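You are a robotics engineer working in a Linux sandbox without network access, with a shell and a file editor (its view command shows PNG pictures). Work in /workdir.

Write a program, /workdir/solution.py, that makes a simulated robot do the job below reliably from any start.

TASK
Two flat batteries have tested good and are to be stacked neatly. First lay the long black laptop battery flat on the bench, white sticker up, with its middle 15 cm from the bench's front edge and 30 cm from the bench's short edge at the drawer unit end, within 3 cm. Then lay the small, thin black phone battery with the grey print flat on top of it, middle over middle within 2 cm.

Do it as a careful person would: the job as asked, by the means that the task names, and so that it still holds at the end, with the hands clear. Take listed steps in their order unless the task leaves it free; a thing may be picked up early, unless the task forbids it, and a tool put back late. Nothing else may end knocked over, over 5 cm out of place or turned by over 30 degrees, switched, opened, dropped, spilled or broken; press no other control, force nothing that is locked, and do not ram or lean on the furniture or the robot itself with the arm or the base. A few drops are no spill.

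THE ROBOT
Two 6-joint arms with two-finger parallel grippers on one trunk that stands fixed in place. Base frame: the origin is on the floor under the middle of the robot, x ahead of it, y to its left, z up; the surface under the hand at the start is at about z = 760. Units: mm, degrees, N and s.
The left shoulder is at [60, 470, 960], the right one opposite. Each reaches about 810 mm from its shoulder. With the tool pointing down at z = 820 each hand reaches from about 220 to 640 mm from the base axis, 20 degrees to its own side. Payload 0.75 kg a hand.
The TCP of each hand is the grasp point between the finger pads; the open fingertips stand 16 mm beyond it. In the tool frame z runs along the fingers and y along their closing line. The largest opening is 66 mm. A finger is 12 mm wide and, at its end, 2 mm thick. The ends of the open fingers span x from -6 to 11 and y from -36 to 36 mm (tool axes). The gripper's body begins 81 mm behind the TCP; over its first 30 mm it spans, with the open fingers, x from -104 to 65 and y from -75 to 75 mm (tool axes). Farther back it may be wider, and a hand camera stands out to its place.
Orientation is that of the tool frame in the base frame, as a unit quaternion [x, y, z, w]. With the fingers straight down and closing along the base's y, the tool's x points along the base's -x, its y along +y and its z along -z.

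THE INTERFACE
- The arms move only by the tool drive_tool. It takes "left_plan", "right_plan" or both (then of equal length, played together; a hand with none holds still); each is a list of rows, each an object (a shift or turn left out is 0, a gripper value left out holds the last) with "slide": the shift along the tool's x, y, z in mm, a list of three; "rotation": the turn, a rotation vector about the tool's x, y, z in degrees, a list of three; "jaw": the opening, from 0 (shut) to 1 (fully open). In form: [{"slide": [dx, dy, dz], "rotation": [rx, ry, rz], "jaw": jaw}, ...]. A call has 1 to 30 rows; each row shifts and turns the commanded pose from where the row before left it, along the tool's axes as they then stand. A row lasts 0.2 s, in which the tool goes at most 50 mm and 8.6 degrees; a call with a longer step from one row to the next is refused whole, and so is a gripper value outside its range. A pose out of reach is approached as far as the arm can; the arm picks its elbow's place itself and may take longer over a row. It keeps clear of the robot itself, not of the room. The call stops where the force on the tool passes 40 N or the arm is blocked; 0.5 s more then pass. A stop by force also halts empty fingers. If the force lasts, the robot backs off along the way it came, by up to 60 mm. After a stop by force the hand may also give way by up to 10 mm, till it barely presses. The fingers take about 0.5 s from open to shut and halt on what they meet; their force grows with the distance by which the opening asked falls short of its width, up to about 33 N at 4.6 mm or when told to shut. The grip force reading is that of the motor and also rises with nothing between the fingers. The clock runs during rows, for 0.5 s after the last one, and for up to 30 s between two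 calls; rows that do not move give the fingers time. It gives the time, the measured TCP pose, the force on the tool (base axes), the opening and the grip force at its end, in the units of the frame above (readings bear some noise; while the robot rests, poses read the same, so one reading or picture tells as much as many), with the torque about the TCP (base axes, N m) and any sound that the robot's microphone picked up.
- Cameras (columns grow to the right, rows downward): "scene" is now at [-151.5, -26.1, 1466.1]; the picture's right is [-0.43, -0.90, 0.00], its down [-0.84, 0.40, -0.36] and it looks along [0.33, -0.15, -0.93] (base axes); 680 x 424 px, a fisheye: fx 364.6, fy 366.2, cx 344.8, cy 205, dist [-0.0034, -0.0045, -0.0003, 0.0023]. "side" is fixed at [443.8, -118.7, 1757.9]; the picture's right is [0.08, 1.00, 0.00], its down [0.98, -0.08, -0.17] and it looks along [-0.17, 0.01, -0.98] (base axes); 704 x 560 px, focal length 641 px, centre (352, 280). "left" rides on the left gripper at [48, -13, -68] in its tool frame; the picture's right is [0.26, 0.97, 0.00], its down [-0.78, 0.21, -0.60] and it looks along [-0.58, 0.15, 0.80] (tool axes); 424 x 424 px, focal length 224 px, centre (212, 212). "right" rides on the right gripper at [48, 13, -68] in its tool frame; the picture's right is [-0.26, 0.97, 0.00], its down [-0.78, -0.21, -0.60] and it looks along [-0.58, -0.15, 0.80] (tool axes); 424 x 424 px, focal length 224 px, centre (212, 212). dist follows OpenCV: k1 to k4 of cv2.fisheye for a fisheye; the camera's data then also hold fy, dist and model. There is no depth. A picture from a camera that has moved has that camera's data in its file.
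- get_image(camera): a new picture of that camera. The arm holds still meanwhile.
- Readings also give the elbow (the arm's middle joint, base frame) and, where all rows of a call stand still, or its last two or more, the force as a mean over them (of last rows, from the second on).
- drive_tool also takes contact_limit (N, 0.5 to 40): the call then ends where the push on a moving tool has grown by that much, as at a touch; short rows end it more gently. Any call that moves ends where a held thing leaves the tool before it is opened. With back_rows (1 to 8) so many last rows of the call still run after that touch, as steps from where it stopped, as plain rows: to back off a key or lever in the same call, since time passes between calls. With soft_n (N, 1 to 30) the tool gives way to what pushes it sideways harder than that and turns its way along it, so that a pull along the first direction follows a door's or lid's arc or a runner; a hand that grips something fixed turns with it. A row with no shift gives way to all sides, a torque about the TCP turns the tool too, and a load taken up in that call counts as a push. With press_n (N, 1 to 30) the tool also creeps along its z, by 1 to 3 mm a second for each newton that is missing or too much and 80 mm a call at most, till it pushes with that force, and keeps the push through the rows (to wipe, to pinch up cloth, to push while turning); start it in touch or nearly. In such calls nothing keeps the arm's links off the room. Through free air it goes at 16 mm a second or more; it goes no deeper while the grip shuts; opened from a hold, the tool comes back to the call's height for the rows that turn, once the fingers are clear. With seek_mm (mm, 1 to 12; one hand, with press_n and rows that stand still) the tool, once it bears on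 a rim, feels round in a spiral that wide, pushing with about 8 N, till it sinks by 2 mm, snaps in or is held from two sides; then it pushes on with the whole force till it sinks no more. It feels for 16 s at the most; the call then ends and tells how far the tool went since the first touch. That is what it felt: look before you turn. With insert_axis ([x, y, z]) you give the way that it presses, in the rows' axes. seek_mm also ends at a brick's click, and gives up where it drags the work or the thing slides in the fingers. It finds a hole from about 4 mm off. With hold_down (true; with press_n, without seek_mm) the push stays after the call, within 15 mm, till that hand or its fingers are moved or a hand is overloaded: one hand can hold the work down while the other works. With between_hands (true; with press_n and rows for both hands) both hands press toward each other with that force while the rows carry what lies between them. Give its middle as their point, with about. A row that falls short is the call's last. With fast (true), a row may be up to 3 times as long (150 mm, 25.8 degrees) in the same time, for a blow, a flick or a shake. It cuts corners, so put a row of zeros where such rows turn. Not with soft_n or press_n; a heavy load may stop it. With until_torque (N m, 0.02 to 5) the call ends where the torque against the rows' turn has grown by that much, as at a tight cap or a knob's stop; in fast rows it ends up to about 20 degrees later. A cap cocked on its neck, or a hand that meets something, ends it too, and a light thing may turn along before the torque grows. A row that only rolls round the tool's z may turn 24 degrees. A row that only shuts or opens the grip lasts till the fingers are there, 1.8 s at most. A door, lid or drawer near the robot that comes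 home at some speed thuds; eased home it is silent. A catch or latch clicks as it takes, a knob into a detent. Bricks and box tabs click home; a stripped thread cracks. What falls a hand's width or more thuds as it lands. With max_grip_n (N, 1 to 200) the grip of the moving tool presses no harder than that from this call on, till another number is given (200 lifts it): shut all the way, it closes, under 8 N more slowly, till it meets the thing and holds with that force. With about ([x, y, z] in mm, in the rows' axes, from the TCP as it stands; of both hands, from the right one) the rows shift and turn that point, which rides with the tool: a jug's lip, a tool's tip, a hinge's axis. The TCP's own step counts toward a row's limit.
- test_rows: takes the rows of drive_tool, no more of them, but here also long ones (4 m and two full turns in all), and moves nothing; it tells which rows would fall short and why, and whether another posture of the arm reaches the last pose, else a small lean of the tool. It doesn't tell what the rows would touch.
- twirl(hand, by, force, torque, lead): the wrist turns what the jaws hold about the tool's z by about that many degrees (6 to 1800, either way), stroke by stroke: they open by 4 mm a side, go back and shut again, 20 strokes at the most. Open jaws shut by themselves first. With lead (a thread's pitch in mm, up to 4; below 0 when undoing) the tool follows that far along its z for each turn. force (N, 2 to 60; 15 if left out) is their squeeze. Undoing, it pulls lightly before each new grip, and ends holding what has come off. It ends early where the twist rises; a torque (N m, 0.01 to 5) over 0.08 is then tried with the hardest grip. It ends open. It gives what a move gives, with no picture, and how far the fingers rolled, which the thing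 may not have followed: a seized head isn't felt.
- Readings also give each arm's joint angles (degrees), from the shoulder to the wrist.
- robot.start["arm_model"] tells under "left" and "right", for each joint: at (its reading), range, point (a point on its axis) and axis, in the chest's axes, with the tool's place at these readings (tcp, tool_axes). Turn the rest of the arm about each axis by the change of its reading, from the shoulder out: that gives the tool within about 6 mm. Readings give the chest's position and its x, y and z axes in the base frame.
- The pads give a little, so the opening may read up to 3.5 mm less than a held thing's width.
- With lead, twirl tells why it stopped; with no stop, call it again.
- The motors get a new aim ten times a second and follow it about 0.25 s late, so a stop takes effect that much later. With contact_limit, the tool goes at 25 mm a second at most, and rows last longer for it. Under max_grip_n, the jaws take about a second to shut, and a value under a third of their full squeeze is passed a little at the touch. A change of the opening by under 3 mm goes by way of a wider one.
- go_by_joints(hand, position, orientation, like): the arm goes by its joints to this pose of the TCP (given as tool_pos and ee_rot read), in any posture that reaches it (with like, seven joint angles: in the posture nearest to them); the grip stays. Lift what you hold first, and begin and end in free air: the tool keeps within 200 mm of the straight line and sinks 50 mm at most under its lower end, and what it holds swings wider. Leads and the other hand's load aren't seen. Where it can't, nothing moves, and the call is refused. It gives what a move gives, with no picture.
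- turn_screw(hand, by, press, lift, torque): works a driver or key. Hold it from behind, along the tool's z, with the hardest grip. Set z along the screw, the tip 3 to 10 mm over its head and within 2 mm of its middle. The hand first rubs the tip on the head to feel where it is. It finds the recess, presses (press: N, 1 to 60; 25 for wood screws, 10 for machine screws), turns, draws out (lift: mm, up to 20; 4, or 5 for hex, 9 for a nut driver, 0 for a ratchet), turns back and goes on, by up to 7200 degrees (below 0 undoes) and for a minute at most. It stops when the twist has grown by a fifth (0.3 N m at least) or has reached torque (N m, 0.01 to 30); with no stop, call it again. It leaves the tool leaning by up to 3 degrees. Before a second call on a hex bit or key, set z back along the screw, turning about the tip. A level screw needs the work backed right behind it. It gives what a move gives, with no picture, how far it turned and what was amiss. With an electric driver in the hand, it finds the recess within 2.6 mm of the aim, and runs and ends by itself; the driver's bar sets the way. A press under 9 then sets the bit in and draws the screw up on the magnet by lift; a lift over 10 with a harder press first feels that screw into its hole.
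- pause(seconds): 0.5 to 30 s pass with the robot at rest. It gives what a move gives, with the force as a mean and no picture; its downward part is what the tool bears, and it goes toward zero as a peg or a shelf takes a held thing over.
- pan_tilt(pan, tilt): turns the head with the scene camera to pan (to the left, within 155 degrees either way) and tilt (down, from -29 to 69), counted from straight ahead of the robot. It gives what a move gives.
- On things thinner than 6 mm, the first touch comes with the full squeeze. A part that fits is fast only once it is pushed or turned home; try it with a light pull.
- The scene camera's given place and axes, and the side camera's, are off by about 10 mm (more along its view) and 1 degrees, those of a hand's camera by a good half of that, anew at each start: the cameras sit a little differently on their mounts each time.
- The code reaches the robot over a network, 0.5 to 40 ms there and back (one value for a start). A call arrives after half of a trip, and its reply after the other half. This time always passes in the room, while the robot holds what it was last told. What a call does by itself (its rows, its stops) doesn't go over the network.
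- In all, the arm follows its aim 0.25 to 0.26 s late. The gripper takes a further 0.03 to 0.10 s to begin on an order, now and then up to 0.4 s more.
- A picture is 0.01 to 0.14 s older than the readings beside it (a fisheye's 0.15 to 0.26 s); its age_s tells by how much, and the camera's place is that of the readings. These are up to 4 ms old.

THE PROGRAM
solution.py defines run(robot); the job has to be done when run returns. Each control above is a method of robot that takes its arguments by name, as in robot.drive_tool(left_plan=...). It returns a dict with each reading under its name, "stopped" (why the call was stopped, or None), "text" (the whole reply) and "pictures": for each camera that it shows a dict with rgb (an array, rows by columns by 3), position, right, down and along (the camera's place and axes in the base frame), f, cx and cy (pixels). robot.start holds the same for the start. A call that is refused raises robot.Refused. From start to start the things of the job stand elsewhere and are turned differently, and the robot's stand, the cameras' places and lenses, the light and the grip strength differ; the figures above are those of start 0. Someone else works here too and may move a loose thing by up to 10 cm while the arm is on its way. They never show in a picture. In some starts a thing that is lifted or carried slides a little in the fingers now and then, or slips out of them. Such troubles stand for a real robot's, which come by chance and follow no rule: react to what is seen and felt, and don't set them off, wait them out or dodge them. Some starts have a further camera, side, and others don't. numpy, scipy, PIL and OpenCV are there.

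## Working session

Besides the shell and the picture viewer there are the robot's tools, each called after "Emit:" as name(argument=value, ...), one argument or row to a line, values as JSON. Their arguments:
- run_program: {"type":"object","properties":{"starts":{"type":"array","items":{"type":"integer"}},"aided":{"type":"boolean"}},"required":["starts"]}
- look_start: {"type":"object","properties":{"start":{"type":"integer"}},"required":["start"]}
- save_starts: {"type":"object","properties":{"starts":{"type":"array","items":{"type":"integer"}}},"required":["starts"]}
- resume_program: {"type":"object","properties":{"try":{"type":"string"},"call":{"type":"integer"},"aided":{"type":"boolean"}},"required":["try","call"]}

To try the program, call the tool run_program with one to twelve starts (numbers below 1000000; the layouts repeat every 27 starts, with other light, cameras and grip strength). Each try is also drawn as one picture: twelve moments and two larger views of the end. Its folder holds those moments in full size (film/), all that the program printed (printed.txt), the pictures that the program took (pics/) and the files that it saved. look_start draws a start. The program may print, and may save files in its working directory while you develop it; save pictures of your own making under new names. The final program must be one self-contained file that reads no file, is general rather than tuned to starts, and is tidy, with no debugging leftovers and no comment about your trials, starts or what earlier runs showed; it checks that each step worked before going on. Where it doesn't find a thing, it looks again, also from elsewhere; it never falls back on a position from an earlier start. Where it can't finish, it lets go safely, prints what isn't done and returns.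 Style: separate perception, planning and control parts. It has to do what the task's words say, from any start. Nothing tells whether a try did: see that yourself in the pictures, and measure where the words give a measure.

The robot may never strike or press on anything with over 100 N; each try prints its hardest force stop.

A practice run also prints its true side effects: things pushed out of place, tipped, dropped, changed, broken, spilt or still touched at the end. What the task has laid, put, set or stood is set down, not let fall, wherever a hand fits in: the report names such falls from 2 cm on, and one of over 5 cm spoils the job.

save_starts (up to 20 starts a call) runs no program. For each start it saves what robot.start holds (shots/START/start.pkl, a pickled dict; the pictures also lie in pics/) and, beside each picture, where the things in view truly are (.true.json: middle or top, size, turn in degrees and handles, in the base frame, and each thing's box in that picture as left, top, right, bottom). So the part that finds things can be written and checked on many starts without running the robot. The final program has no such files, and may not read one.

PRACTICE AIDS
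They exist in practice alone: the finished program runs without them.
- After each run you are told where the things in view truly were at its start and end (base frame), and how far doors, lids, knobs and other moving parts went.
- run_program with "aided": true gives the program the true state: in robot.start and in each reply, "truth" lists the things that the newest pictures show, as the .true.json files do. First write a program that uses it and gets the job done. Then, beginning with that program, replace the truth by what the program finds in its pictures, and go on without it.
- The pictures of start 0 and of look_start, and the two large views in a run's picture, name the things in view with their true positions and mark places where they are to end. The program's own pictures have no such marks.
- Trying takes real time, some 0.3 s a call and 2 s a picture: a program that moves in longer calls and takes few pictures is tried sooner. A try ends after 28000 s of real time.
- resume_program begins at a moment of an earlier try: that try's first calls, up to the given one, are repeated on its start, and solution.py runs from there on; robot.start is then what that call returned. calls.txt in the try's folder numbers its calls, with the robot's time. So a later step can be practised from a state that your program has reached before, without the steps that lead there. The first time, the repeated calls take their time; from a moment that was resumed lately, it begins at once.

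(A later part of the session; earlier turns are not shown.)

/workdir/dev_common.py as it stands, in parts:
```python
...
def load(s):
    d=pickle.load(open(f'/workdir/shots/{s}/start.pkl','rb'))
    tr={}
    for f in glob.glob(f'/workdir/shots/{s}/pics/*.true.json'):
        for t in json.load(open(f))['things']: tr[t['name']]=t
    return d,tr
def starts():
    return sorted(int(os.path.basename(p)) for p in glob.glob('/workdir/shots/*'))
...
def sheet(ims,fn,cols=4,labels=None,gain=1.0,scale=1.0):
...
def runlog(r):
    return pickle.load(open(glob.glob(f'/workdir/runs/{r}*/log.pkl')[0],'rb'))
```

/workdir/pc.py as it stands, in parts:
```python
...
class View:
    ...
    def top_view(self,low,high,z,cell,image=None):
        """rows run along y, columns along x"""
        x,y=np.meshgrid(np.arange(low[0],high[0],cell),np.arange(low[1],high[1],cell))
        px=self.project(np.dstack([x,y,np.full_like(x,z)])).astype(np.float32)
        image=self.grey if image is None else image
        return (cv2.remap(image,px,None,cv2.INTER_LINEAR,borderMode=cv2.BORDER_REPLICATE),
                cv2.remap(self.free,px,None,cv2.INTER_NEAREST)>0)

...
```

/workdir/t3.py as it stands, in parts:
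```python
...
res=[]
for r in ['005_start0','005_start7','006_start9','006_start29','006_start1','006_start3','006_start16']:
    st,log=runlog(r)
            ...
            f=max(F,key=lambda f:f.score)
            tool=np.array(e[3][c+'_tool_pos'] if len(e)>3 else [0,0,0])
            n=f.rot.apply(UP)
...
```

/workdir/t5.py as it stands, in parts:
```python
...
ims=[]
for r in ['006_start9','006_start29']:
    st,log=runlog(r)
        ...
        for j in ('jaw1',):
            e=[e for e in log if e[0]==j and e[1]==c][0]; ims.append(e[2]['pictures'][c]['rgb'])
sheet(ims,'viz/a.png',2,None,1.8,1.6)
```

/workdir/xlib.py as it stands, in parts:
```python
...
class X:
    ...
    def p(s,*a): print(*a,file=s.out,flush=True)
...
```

View /workdir/viz/a.png

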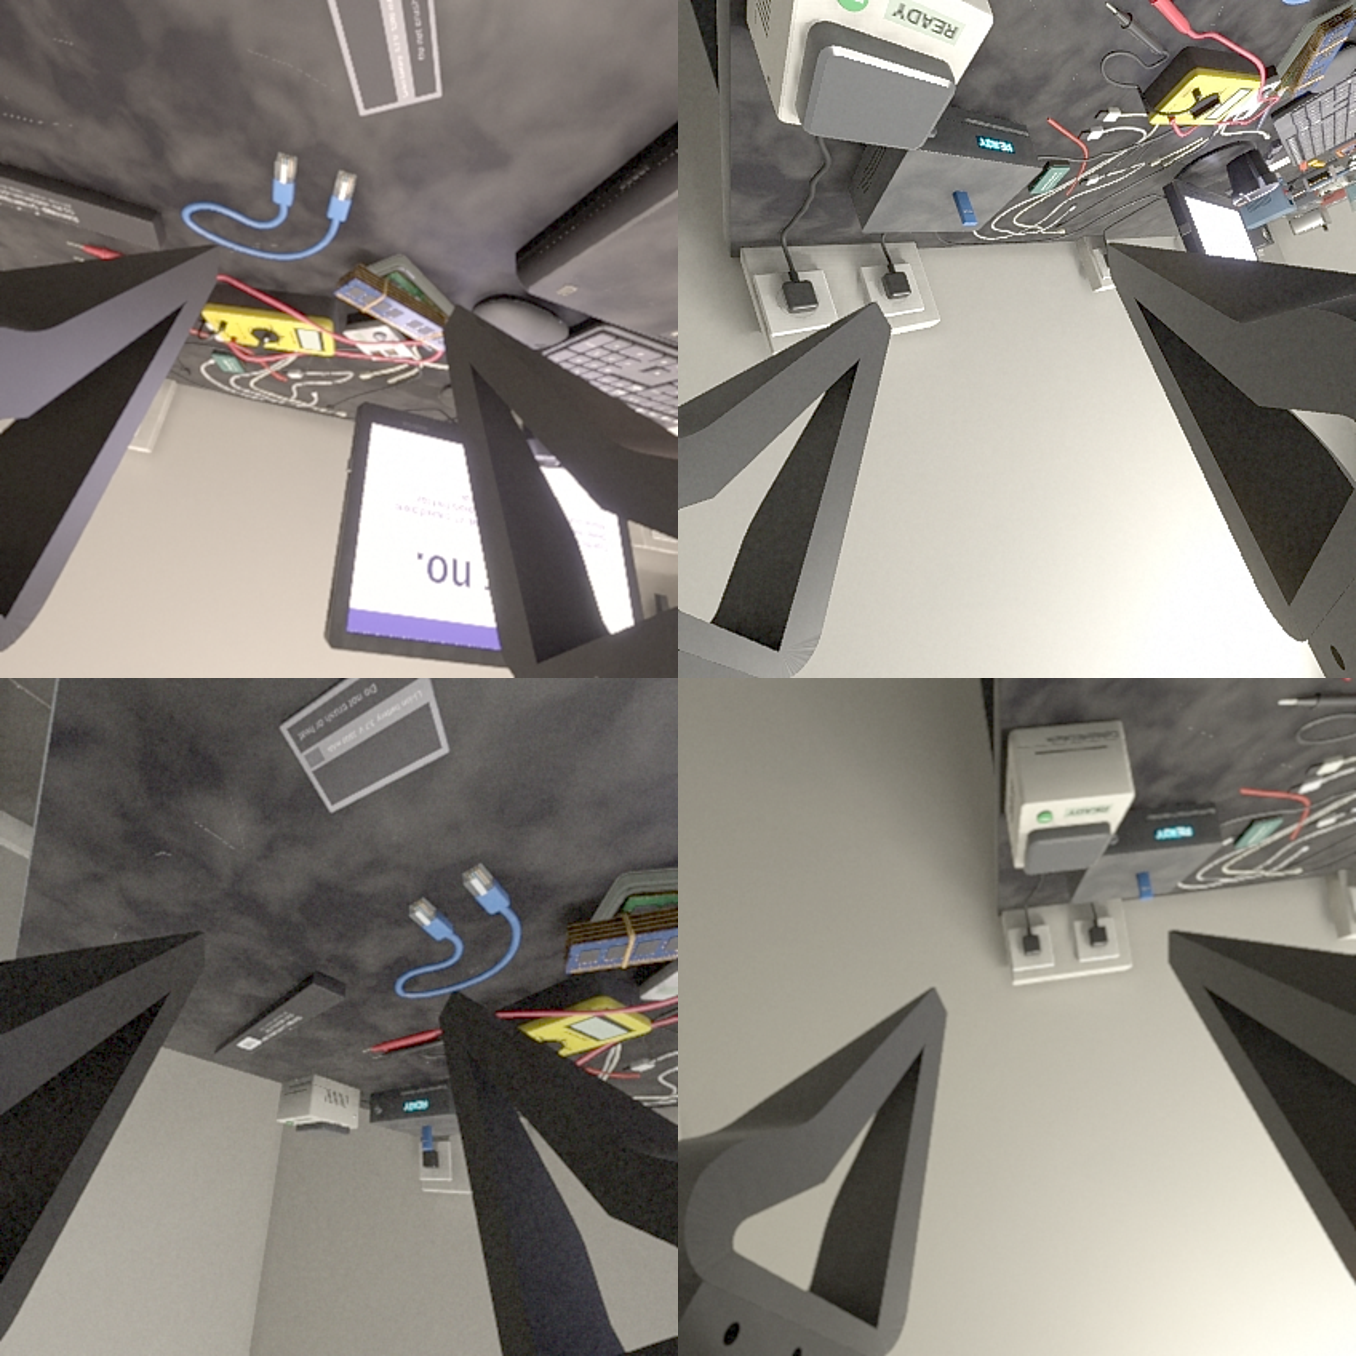

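```bash
cd /workdir; cat > t6.py <<'EOF'
from dev_common import *
from pc import *
np.set_printoptions(precision=2,suppress=True,linewidth=200)
def mount(v,rd,h):
    T=Rot.from_quat(rd[h+'_ee_rot']).as_matrix()
    return T.T@(v.origin-rd[h+'_tool_pos']),T.T@v.axes
sets={}
for s in starts():
    d,_=load(s)
    for h in('left','right'): sets.setdefault((s,h),[]).append((View(d['pictures'][h]),d))
for r in ['006_start9','006_start29','006_start1','006_start3','006_start16']:
    st,log=runlog(r)
    for e in log:
        if e[0][:3] in('jaw','sur','ove') or e[0] in('P150','P100'):
            if e[3][e[1]+'_width']>40: sets[(int(r[9:]),e[1])].append((View(e[2]['pictures'][e[1]]),e[3]))
M={h:(np.mean([mount(v,rd,h)[0] for k,S in sets.items() if k[1]==h for v,rd in S],0),Rot.from_matrix([mount(v,rd,h)[1] for k,S in sets.items() if k[1]==h for v,rd in S]).mean().as_matrix()) for h in('left','right')}
print(M)
def segs(m,w):
    xa,xb,xc,ya,xd,yd,zt=m; out=[]
    for s in(-1,1):
        A=[xa,s*w/2,16];B=[xb,s*w/2,16];C=[xc,s*w/2,-34];A2=[xa,s*(w/2+ya),16];D=[xd,s*(w/2+yd),-14]
        out+=[(A,B,4,s),(B,C,16,s),(D,A2,16,s)]
    return out
def pr(h,X,c):
    o,R=M[h]; l=(np.array(X)-o-c[:3])@(Rot.from_rotvec(c[3:],degrees=True).as_matrix()@R)
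    return 211.5+223.8*l[...,:2]/l[...,2:]
def line_res(m,c,h,w,pts):
    r=[];S=segs(m,w)
    for i,P in pts:
        a,b=pr(h,[S[i][0],S[i][1]],c); n=np.array([a[1]-b[1],b[0]-a[0]]); n/=np.linalg.norm(n)
        r+=list((P-a)@n)
    return r
pts=[(0,[(121.3,189.4),(133,203)]),(1,[(133,203),(87.5,400)]),(2,[(121.3,189.4),(0,253)]),(3,[(269.4,150.6),(270,167.5)]),(4,[(270,167.5),(379,392)]),(5,[(269.4,150.6),(424,174)])]
pts=[(i,np.array(p)) for i,p in pts]
m0=np.array([6,-6,-20,1,12,20,16.])
o=least_squares(lambda p:np.r_[line_res(p[:7],p[7:],'right',66,pts),(p[:7]-m0)/[1,1,20,1,20,20,1],p[7:]/[4,4,4,.6,.6,.6]],np.r_[m0,np.zeros(6)])
print(o.x,o.fun[:12]); m=o.x[:7]
def samples(m,w):
    X=[];D=[];I=[]
    for i,(a,b,n,s) in enumerate(segs(m,w)):
        a,b=np.array(a),np.array(b)
        for t in (np.arange(n)+.5)/n: X.append(a+(b-a)*t);D.append((b-a)*s/np.linalg.norm(b-a));I.append(i)
    return np.array(X),np.array(D),np.array(I)
def edge(img,h,X,D,c,offs):
    u=pr(h,X,c);t=pr(h,X+D,c)-u;t/=np.linalg.norm(t,axis=1,keepdims=True);n=np.c_[-t[:,1],t[:,0]]
    P=u[:,None]+n[:,None]*offs[None,:,None]
    f=lambda q:cv2.remap(img,q.astype(np.float32),None,cv2.INTER_LINEAR,borderMode=cv2.BORDER_REPLICATE)
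    ok=((P>2)&(P<421)).all(-1)
    return (f(P+n[:,None]*1.2)-f(P-n[:,None]*1.2))*ok,P
C={}
for k,S in sets.items():
    h=k[1]; best=None
    imgs=[cv2.GaussianBlur(np.log(v.grey+8),(0,0),2.) for v,rd in S[:4]]
    G=np.stack(np.meshgrid(*[np.arange(-14,14.1,2)]*3),-1).reshape(-1,3); sc=np.zeros(len(G))
    for img,(v,rd) in zip(imgs,S):
        X,D,I=samples(m,rd[h+'_width']); z=np.zeros(6)
        u=pr(h,X[None]-G[:,None],z);t=pr(h,X[None]+D-G[:,None],z)-u;t/=np.linalg.norm(t,axis=-1,keepdims=True);n=np.stack([-t[...,1],t[...,0]],-1)
        f=lambda q:cv2.remap(img,q.astype(np.float32),None,cv2.INTER_LINEAR,borderMode=cv2.BORDER_REPLICATE)
        sc+=(np.tanh((f(u+2*n)-f(u-2*n))/.3)*((u>2)&(u<421)).all(-1)).mean(1)
    C[k]=np.r_[G[sc.argmax()],0,0,0]
for it in range(4):
    obs={}
    for k,S in sets.items():
        obs[k]=[]
        for v,rd in S:
            w=rd[k[1]+'_width'];X,D,I=samples(m,w);offs=np.arange(-4,4.01,.25)*(1.5 if it==0 else 1)
            g,P=edge(cv2.GaussianBlur(v.grey,(0,0),.8),k[1],X,D,C[k],offs); j=g.argmax(1); good=(g.max(1)>8)&(j>0)&(j<len(offs)-1)
            P=P[np.arange(len(j)),j]
            obs[k].append((w,[(i,P[(I==i)&good]) for i in range(6)]))
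    def rk(m,c,k): return np.r_[np.concatenate([line_res(m,c,k[1],w,p) for w,p in obs[k]])/np.sqrt(len(obs[k]))*2,c/[4,4,4,.6,.6,.6]]
    K=list(sets)
    from scipy.sparse import lil_matrix
    L=[len(rk(m,C[k],k)) for k in K]; sp=lil_matrix((sum(L),7+6*len(K)));a=0
    for i,l in enumerate(L): sp[a:a+l,:7]=1;sp[a:a+l,7+6*i:13+6*i]=1;a+=l
    o=least_squares(lambda p:np.concatenate([rk(p[:7],p[7+6*i:13+6*i],k) for i,k in enumerate(K)]),np.r_[m,np.concatenate([C[k] for k in K])],jac_sparsity=sp,loss='soft_l1',max_nfev=25,x_scale='jac')
    m=o.x[:7]; C={k:o.x[7+6*i:13+6*i] for i,k in enumerate(K)}
    A=np.array(list(C.values())); print(m,'mean',A.mean(0),'sd',A.std(0),np.median(abs(o.fun)))
for k in K:
    if len(sets[k])>1: print(k,C[k])
pickle.dump((m,C,M),open('fing.pkl','wb'))
ims=[]
for k in [(9,'right'),(29,'right'),(16,'left'),(2,'left'),(4,'left'),(7,'right'),(11,'left'),(12,'right')]:
    v,rd=sets[k][-1]; im=(255*(v.rgb/255.)**.55).astype(np.uint8).copy(); X,D,I=samples(m,rd[k[1]+'_width'])
    for u in pr(k[1],X,C[k]): cv2.circle(im,tuple(np.round(u).astype(int).tolist()),1,(255,0,0),-1)
    ims.append(im)
sheet(ims,'viz/a.png',4)
EOF
time python3 t6.py
```

```text
{'left': (array([ 47.63, -12.61, -68.16]), array([[ 0.26, -0.78, -0.58],
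       [ 0.97,  0.21,  0.15],
       [-0.  , -0.6 ,  0.8 ]])), 'right': (array([ 47.67,  12.41, -67.14]), array([[-0.26, -0.78, -0.58],
       [ 0.97, -0.21, -0.15],
       [ 0.  , -0.6 ,  0.8 ]]))}
[  5.02  -4.89 -12.59   0.29  14.72   2.52  16.    -2.38   2.4   -5.46  -2.64  -0.28   0.18] [ 1.45 -1.73  0.96 -0.5  -0.51 -0.02  0.01  1.38  0.13 -0.84 -0.95 -0.01]
[  8.58  -1.39 -10.07   0.83  16.7    7.88  16.  ] mean [-0.64  0.89  1.55  0.05 -0.03  0.41] sd [4.04 5.37 6.57 1.71 0.81 1.22] 0.347068406720594
[ 8.74 -1.09 -9.81  1.27 16.73  8.58 16.  ] mean [-0.3   0.91  1.74 -0.   -0.1   0.41] sd [4.05 5.51 6.66 1.89 1.08 1.35] 0.30958715967886385
[ 8.73 -1.04 -9.79  1.46 16.71  8.75 16.  ] mean [-0.25  0.91  1.75 -0.01 -0.1   0.42] sd [4.07 5.57 6.68 1.91 1.1  1.44] 0.31144548760613716
[ 8.76 -1.02 -9.77  1.42 16.78  8.61 16.  ] mean [-0.24  0.88  1.74 -0.02 -0.1   0.4 ] sd [4.06 5.59 6.67 1.9  1.1  1.34] 0.32972289012741346
(1, 'left') [-2.88  4.17 -1.96  1.74 -0.58  0.42]
(1, 'right') [ 6.46 -0.86  1.33 -2.71  0.8  -1.08]
(3, 'left') [-7.23  5.94 10.99  1.31 -1.21  1.61]
(3, 'right') [-2.96 -8.04  1.41 -1.15  0.09  0.29]
(9, 'left') [-2.62  3.11 14.55  1.88 -0.4  -0.04]
(9, 'right') [ 1.32  2.37 -1.29 -0.8  -0.76 -0.89]
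(16, 'left') [-2.77  4.29 -1.92  1.78 -0.65  0.46]
(16, 'right') [ 6.5  -1.08  1.3  -2.82  0.78 -1.16]
(29, 'left') [0.98 9.95 7.52 1.44 0.68 2.85]
(29, 'right') [ 6.53 -8.51 -6.83 -0.33  1.09  0.17]
real	0m30.636s
user	0m30.212s
sys	0m0.632s
```

View /workdir/viz/a.png

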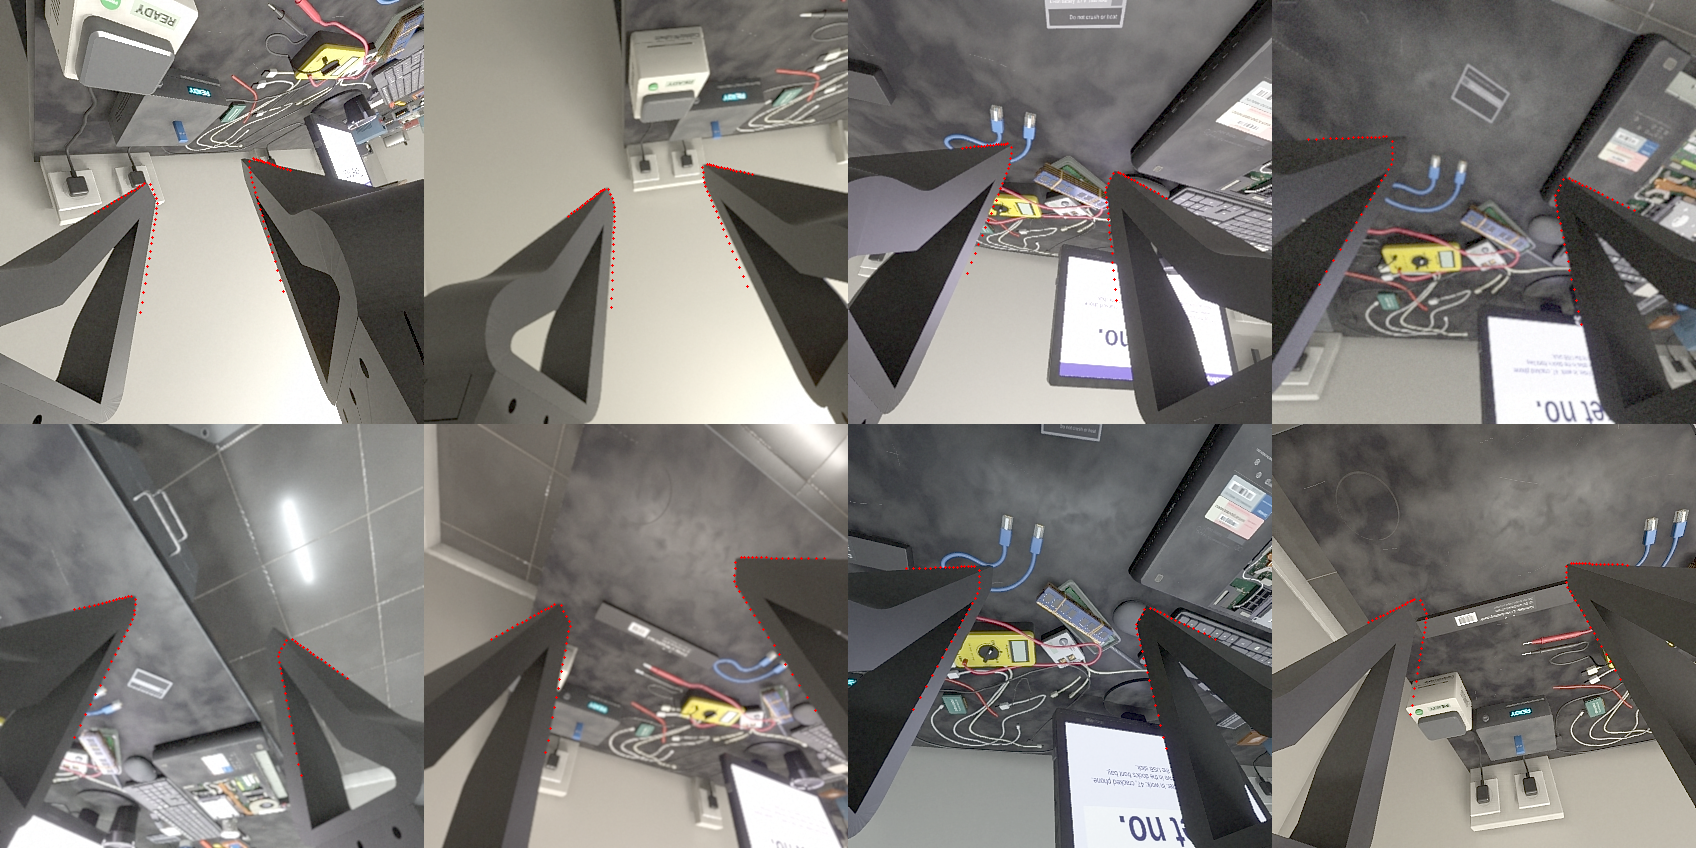

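```bash
cd /workdir; python3 - <<'EOF'
s=open('t6.py').read()
s=s.replace("xa,xb,xc,ya,xd,yd,zt=m; out=[]","xa,xb,xc,ya,xd,yd,yc,yt=m; out=[]")
s=s.replace("A=[xa,s*w/2,16];B=[xb,s*w/2,16];C=[xc,s*w/2,-34];A2=[xa,s*(w/2+ya),16]","A=[xa,s*(w/2+yt),16];B=[xb,s*(w/2+yt),16];C=[xc,s*(w/2+yc),-34];A2=[xa,s*(w/2+ya),16]")
s=s.replace("m0=np.array([6,-6,-20,1,12,20,16.])","m0=np.array([6,-6,-20,1,12,20,2.,0])").replace("[1,1,20,1,20,20,1]","[1,1,20,1,20,20,5,.5]")
s=s.replace("p[:7]","p[:8]").replace("p[7:]","p[8:]").replace("o.x[:7]","o.x[:8]").replace("7+6*","8+6*").replace("13+6*i","14+6*i").replace(",:7]",",:8]")
s=s.replace("_width']>40","_width']>15")
s=s.replace("print(M)","print(M['left'][0],M['right'][0],np.std([mount(v,rd,'left')[0] for k,S in sets.items() if k[1]=='left' for v,rd in S],0))")
s=s.replace("for it in range(4):","for it in range(6):").replace("v,rd=sets[k][-1]","v,rd=sets[k][-3 if len(sets[k])>1 else 0]")
open('t6.py','w').write(s)
EOF
time python3 t6.py
```

```text
[ 47.65 -12.61 -68.19] [ 47.71  12.39 -67.16] [0.71 0.69 0.31]
[  5.06  -4.89 -22.35   0.84  12.73   9.41   5.01  -0.07  -2.59   6.35  -4.04  -0.39  -0.28   0.28] [ 1.41 -1.74  0.46 -0.02  0.55 -0.02 -0.22  1.19 -0.72 -0.05  0.1  -0.01]
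[  8.29  -1.75 -20.19   1.19  14.44  14.24   5.47   0.29] mean [-0.85  0.95  1.5   0.12 -0.    0.38] sd [5.12 4.7  6.49 0.53 0.75 0.72] 0.35873812224328944
[  8.94  -1.33 -19.28   0.97  14.97  14.34   5.42   0.49] mean [-0.07  1.01  1.02  0.12 -0.04  0.44] sd [5.18 4.72 6.56 0.57 0.79 0.79] 0.31352329261405937
[  8.97  -1.27 -19.14   0.99  15.    14.36   5.36   0.46] mean [-0.04  1.03  1.12  0.12 -0.04  0.44] sd [5.21 4.63 6.51 0.52 0.81 0.78] 0.32542288772424155
[  8.97  -1.24 -19.13   1.1   15.03  14.38   5.36   0.45] mean [-0.    1.08  1.16  0.14 -0.05  0.46] sd [5.25 4.53 6.5  0.49 0.89 0.82] 0.34300790646316803
[  9.02  -1.22 -19.09   0.99  15.04  14.38   5.34   0.45] mean [-0.01  1.03  1.16  0.12 -0.05  0.44] sd [5.23 4.67 6.52 0.56 0.86 0.79] 0.33952993929219005
[  9.01  -1.21 -19.09   1.07  15.05  14.39   5.35   0.45] mean [ 0.02  1.07  1.16  0.14 -0.05  0.46] sd [5.24 4.55 6.51 0.5  0.85 0.81] 0.34260208995965474
(1, 'left') [-3.19  1.55 -3.38  0.44 -0.09  0.01]
(1, 'right') [ 6.26  2.89  8.67  0.85 -0.75 -0.16]
(3, 'left') [-8.37  2.96 10.43 -0.37 -0.21  0.91]
(3, 'right') [-2.83 -6.27  0.1  -0.28  0.31  0.64]
(9, 'left') [ 4.25  0.01 -4.64  0.28 -0.23 -0.33]
(9, 'right') [ 0.33  4.44 -1.12  0.26 -0.04 -0.56]
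(16, 'left') [-5.63  5.24  5.09  0.05 -0.03  0.93]
(16, 'right') [ 7.75  5.24  2.42 -0.06 -0.32  0.63]
(29, 'left') [ 1.58  5.67  7.67 -0.63  0.35  1.44]
(29, 'right') [ 8.74 -6.84 -7.44  0.36  0.06  0.52]
real	0m46.708s
user	0m46.583s
sys	0m0.444s
```

View /workdir/viz/a.png

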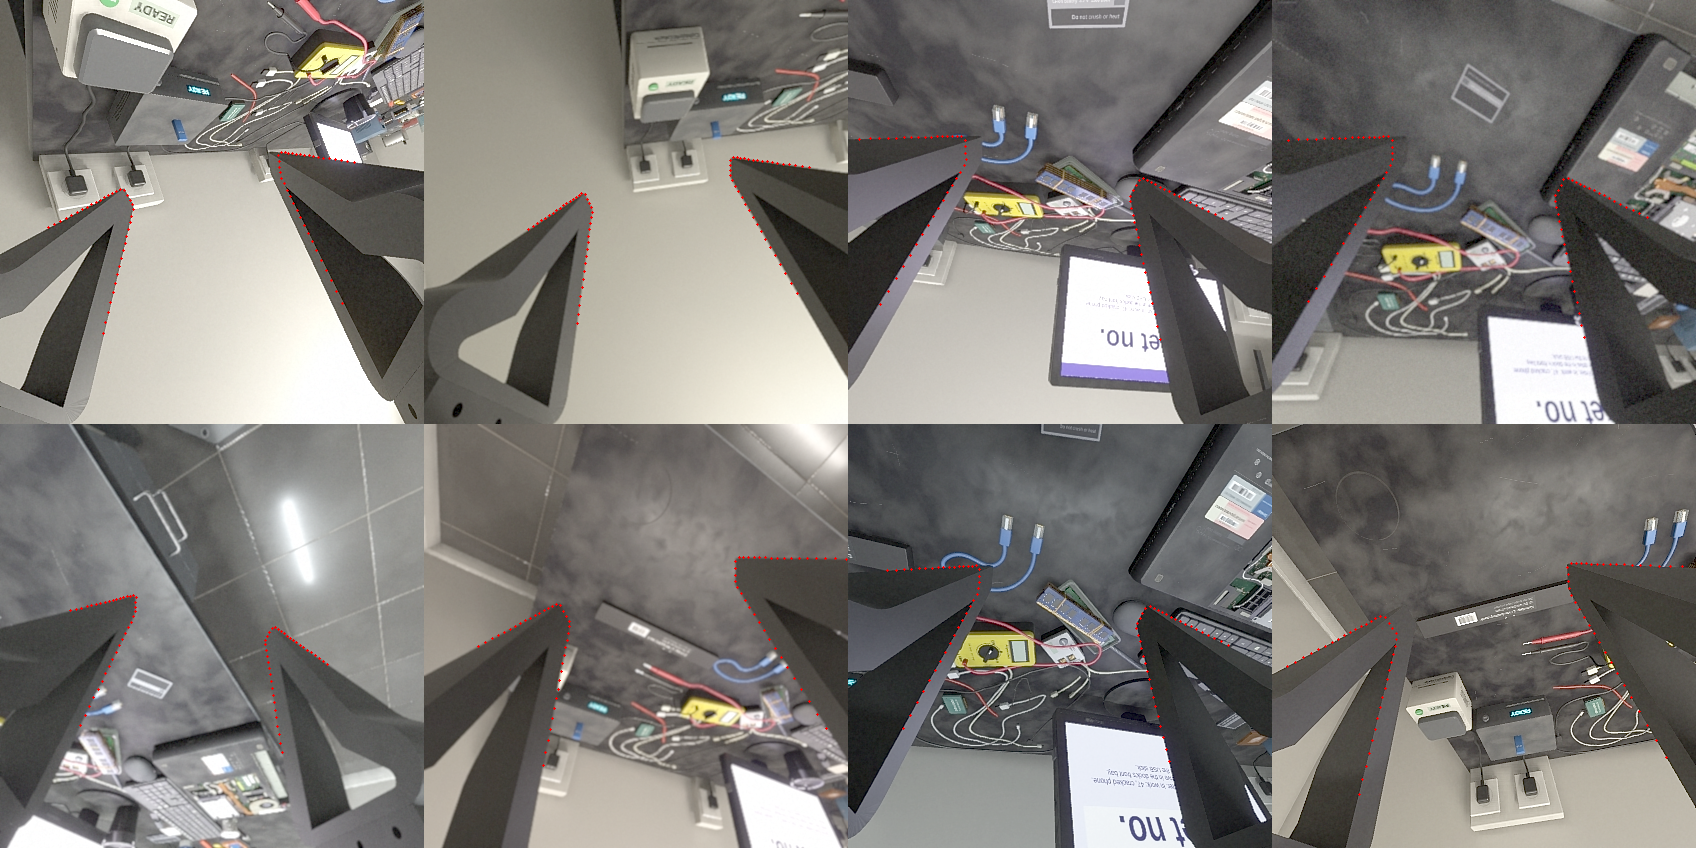

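```bash
cd /workdir; cat > t7.py <<'EOF'
from dev_common import *
from pc import *
ims=[]
for r in ['006_start1','006_start3','006_start9']:
    st,log=runlog(r)
    for e in log:
        if e[0]=='survey':
            v=View(e[2]['pictures'][e[1]]); a,ok=v.top_view((100,-560),(720,300),760,2.,v.rgb); ims.append((a*ok[...,None]).transpose(1,0,2)[::-1,::-1])
sheet(ims,'viz/a.png',5,None,1.5,.9)
np.set_printoptions(precision=2,suppress=True,linewidth=200)
for s in range(4):
    d,_=load(s);o=[]
    for h in('left','right'):
        v=View(d['pictures'][h]);T=Rot.from_quat(d[h+'_ee_rot']).as_matrix()
        o+=[T.T@(v.origin-d[h+'_tool_pos']),Rot.from_matrix(T.T@v.axes).as_rotvec(degrees=True)]
    print(*o)
EOF
python3 t7.py
```

```text
[ 48.28 -11.98 -67.86] [-31.2  -24.03  72.48] [ 47.48  11.59 -66.99] [-25.68 -33.43 100.82]
[ 47.42 -11.84 -68.29] [-31.08 -23.98  72.45] [ 47.01  11.69 -65.6 ] [-25.63 -33.34 100.9 ]
[ 48.54 -12.22 -67.94] [-31.16 -23.95  72.44] [ 47.02  11.49 -67.2 ] [-25.61 -33.18 100.86]
[ 47.78 -13.71 -68.15] [-31.11 -23.87  72.52] [ 46.64  13.09 -67.09] [-25.74 -33.43 100.79]
```

View /workdir/viz/a.png

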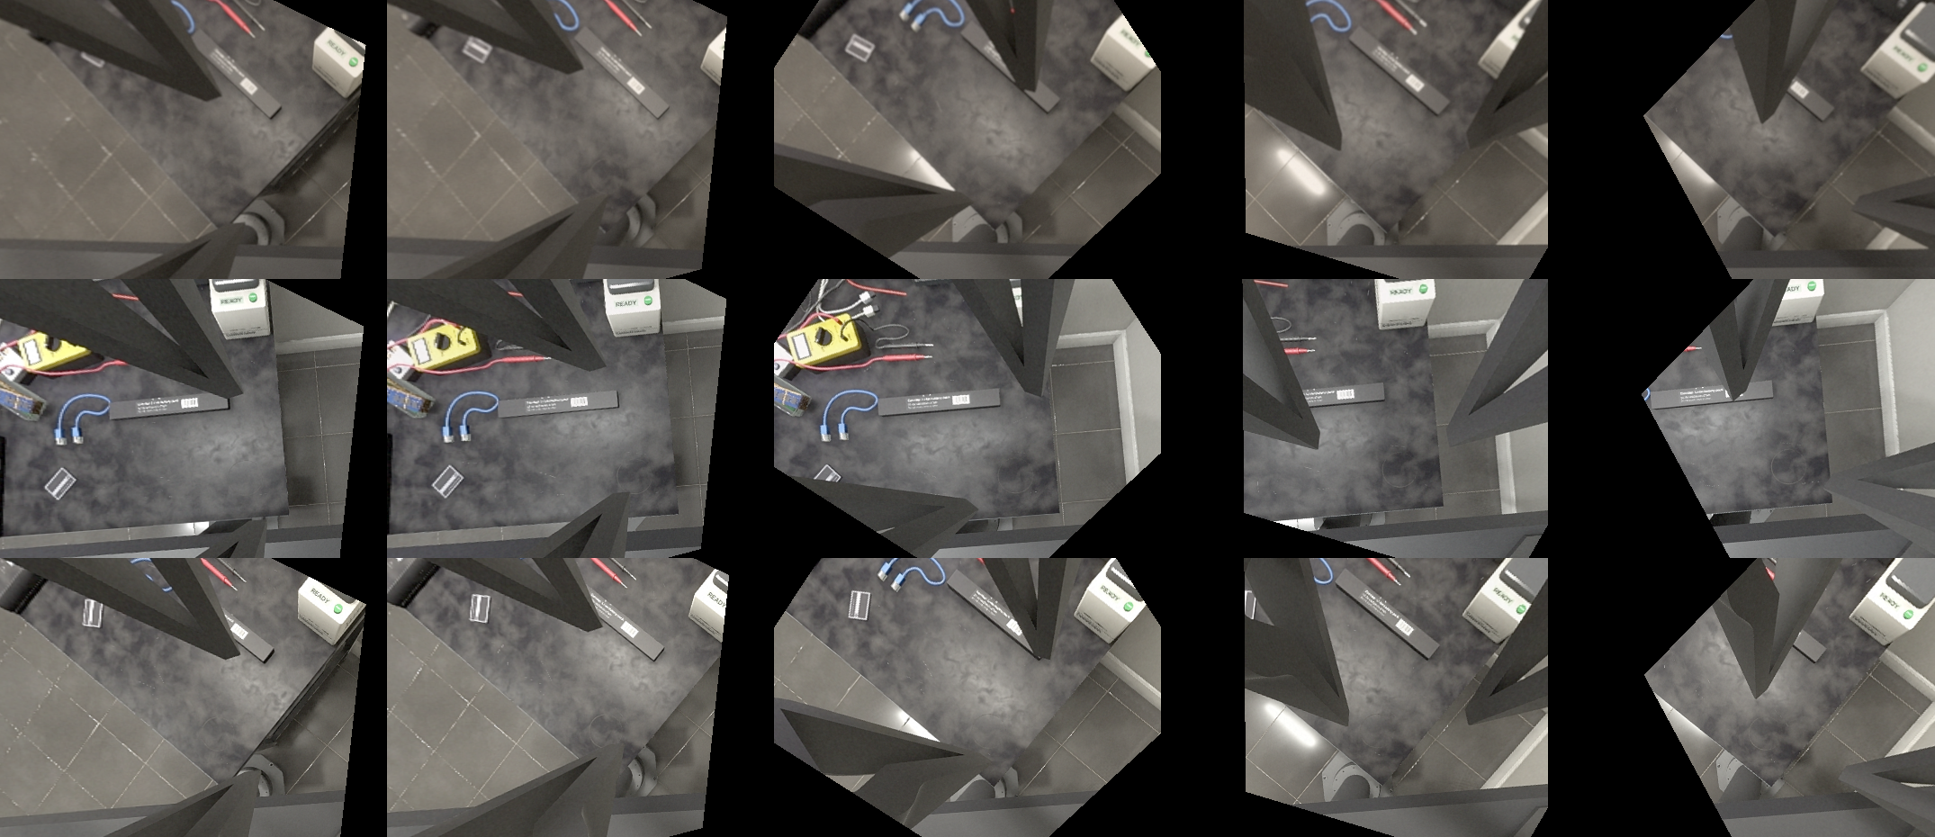

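```bash
cd /workdir; ls -la; ls runs; cat dev_common.py; cat xlib.py
```

```text
total 63732
drwxr-xr-x  7 agent agent     4096 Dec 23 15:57 .
drwxr-xr-x 22 root  root      4096 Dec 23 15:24 ..
-rw-r--r--  1 agent agent     2855 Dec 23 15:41 dev_common.py
-rw-r--r--  1 agent agent     1156 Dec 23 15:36 e1.py
-rw-r--r--  1 agent agent     2830 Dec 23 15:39 e2.py
-rw-r--r--  1 agent agent     3031 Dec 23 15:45 e3.py
-rw-r--r--  1 agent agent     7277 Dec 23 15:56 fing.pkl
-rw-r--r--  1 agent agent 65151046 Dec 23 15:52 fits.pkl
-rw-r--r--  1 agent agent     7208 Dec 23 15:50 pc.py
drwxr-xr-x  2 agent agent     4096 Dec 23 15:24 pics
drwxr-xr-x 11 agent agent     4096 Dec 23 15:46 runs
drwxr-xr-x 42 agent agent     4096 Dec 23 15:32 shots
-rw-r--r--  1 agent agent     5936 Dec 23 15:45 solution.py
drwxr-xr-x  3 agent agent     4096 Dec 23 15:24 start0
-rw-r--r--  1 agent agent      821 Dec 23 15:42 t1.py
-rw-r--r--  1 agent agent     1054 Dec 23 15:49 t2.py
-rw-r--r--  1 agent agent     1377 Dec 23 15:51 t3.py
-rw-r--r--  1 agent agent     1453 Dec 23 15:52 t4.py
-rw-r--r--  1 agent agent     1366 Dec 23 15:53 t5.py
-rw-r--r--  1 agent agent     4970 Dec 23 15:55 t6.py
-rw-r--r--  1 agent agent      675 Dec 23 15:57 t7.py
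drwxr-xr-x  2 agent agent     4096 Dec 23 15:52 viz
-rw-r--r--  1 agent agent     2905 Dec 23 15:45 xlib.py
003_start4
004_start4
005_start0
005_start7
006_start1
006_start16
006_start29
006_start3
006_start9
import pickle, json, glob, os
import numpy as np
def load(s):
    d=pickle.load(open(f'/workdir/shots/{s}/start.pkl','rb'))
    tr={}
    for f in glob.glob(f'/workdir/shots/{s}/pics/*.true.json'):
        for t in json.load(open(f))['things']: tr[t['name']]=t
    return d,tr
def starts():
    return sorted(int(os.path.basename(p)) for p in glob.glob('/workdir/shots/*'))
from scipy.spatial.transform import Rotation as Rot
from scipy.optimize import least_squares
def camR(p): 
    M=np.array([p['right'],p['down'],p['along']],float).T
    u,_,vt=np.linalg.svd(M); return u@vt
def proj(p,X,R=None,t=None):
    R=camR(p) if R is None else R; t=np.array(p['position'],float) if t is None else t
    c=(X-t)@R
    if p.get('model')=='fisheye':
        r=np.hypot(c[:,0],c[:,1]); th=np.arctan2(r,c[:,2]); k=p['dist']
        td=th*(1+k[0]*th**2+k[1]*th**4+k[2]*th**6+k[3]*th**8)
        return np.c_[p['cx']+p['f']*td*c[:,0]/r,p['cy']+p['fy']*td*c[:,1]/r]
    return np.c_[p['cx']+p['f']*c[:,0]/c[:,2],p['cy']+p['f']*c[:,1]/c[:,2]]
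def corners(t):
    s=np.array(t['size'],float)
    if t.get('tilt')==90: s=np.array([s[0],s[2],s[1]])
    a=np.radians(t['yaw']); R=Rot.from_euler('z',a).as_matrix()
    g=np.array([[i,j,k] for i in(-.5,.5) for j in (-.5,.5) for k in (-.5,.5)])
    return (g*s)@R.T+np.array(t['centre'])
def pnp_boxes(p,things,names=None,prior=30):
    h,w=p['rgb'].shape[:2] if 'rgb' in p else (424,424)
    T=[t for t in things if 'box' in t and 'size' in t and len(t['size'])==3 and 'centre' in t and (names is None or t['name'] in names)]
    R0=camR(p); t0=np.array(p['position'],float)
    def res(x):
        R=Rot.from_rotvec(x[:3]).as_matrix()@R0; r=[]
        for t in T:
            u=proj(p,corners(t),R,t0+x[3:]); b=t['box']
            e=np.r_[u.min(0),u.max(0)]-np.array(b)
            m=np.array([b[0]>1,b[1]>1,b[2]<w-1,b[3]<h-1])
            if m.all(): r+=list(e)
        return np.r_[r,x[3:]/prior]
    o=least_squares(res,np.zeros(6),loss='soft_l1',f_scale=0.7)
    return np.degrees(o.x[:3]),o.x[3:],o.fun[:-3]
from PIL import Image, ImageDraw
def sheet(ims,fn,cols=4,labels=None,gain=1.0,scale=1.0):
    out=[]
    for a in ims:
        a=np.asarray(a)
        if a.ndim==2: a=np.dstack([a]*3)
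        a=(255*(np.clip(a,0,255)/255.)**(1/gain)).astype(np.uint8)
        im=Image.fromarray(a)
        if scale!=1: im=im.resize((int(im.width*scale),int(im.height*scale)),Image.BICUBIC)
        out.append(im)
    w=max(i.width for i in out);h=max(i.height for i in out)
    S=Image.new('RGB',(w*cols,h*((len(out)+cols-1)//cols)))
    for i,im in enumerate(out):
        S.paste(im,(w*(i%cols),h*(i//cols)))
        if labels: ImageDraw.Draw(S).text((w*(i%cols)+3,h*(i//cols)+3),str(labels[i]),fill=(255,255,0))
    S.save(fn)
def runlog(r):
    return pickle.load(open(glob.glob(f'/workdir/runs/{r}*/log.pkl')[0],'rb'))
import numpy as np, pickle
from scipy.spatial.transform import Rotation
np.set_printoptions(precision=1,suppress=True,linewidth=200)
SH={'left':np.array([60,470,960.]),'right':np.array([60,-470,960.])}
DOWN=Rotation.from_matrix(np.diag([-1.,1,-1]))
TIP=np.array([0,0,16.])
def wrap(a,around=0.): return (a-around+180)%360-180+around
def attitude(h,lean=0.,roll=0.): return Rotation.from_euler('ZXY',[h,roll,-lean],degrees=True)*DOWN
def angles(R):
    h,r,l=(R*DOWN.inv()).as_euler('ZXY',degrees=True); return np.array([h,-l,r])
def azim(h,p): d=p-SH[h]; return np.degrees(np.arctan2(d[1],d[0]))
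def at(c,h,R): return np.array([c[0],c[1],760+h])-R.apply(TIP)
class X:
    def __init__(s,robot):
        s.r=robot; s.last=robot.start; s.log=[]; s.moves=[]; s.out=open('out.txt','w')
        s.cmd={h:s.pose(h) for h in SH}
    def p(s,*a): print(*a,file=s.out,flush=True)
    def pose(s,h): return np.array(s.last[h+'_tool_pos'],float),Rotation.from_quat(s.last[h+'_ee_rot'])
    def rows(s,h,p0,R0,p1,R1,step=35.,astep=7.,jaw=None):
        a0,a1=angles(R0),angles(R1); a0[0]=wrap(a0[0],azim(h,p0)); a1[0]=wrap(a1[0],azim(h,p1))
        n=int(max(1,np.ceil(np.linalg.norm(p1-p0)/step),np.ceil(np.linalg.norm(a1-a0)/astep)))
        out=[];R=R0
        for i in range(1,n+1):
            Rn=attitude(*(a0+(a1-a0)*i/n))
            row={'slide':R.inv().apply((p1-p0)/n).tolist(),'rotation':(R.inv()*Rn).as_rotvec(degrees=True).tolist()}
            if jaw is not None: row['jaw']=jaw
            out.append(row); R=Rn
        return out
    def drive(s,h,rows,**k):
        s.last=s.r.drive_tool(**{h+'_plan':rows},**k)
        if s.last['stopped'] or not s.last['text'].startswith('clock'): s.p('!!',s.last['stopped'],'|',s.last['text'].split('clock')[0])
        return s.last
    def go(s,h,p,R,hold=1,step=35.,jaw=None,tag='',**k):
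        p=np.array(p,float)
        p0,R0=s.cmd[h]
        rows=s.rows(h,p0,R0,p,R,step=step,jaw=jaw)+[{}]*hold
        s.cmd[h]=(p,R)
        while rows:
            s.drive(h,rows[:30],**k); rows=rows[30:]
            if s.last['stopped']: s.cmd[h]=s.pose(h); break
        s.show(h,tag)
    def settle(s,h,p,R,tol=2,n=4,tag='',**k):
        p=np.array(p,float)
        for i in range(n):
            q,Q=s.pose(h)
            if np.linalg.norm(q-p)<tol: break
            s.go(h,s.cmd[h][0]+p-q,R,tag=tag+str(i),**k)
    def show(s,h,tag=''):
        q,Q=s.pose(h);p,R=s.cmd[h];l=s.last
        s.moves.append((tag,h,s.cmd[h],{k:v for k,v in l.items() if k not in('truth','pictures')}))
        s.p(tag,h[0],'at',q,'err',q-p,'rot',angles(Q)-angles(R),'F',l[h+'_force'],'w',l[h+'_width'])
    def pic(s,c,tag=''):
        r=s.r.get_image(camera=c); s.log.append((tag,c,r,{k:v for k,v in s.last.items() if k not in('truth','pictures')})); return r
    def save(s):
        pickle.dump((s.r.start,s.log),open('log.pkl','wb')); pickle.dump(s.moves,open('moves.pkl','wb'))
```

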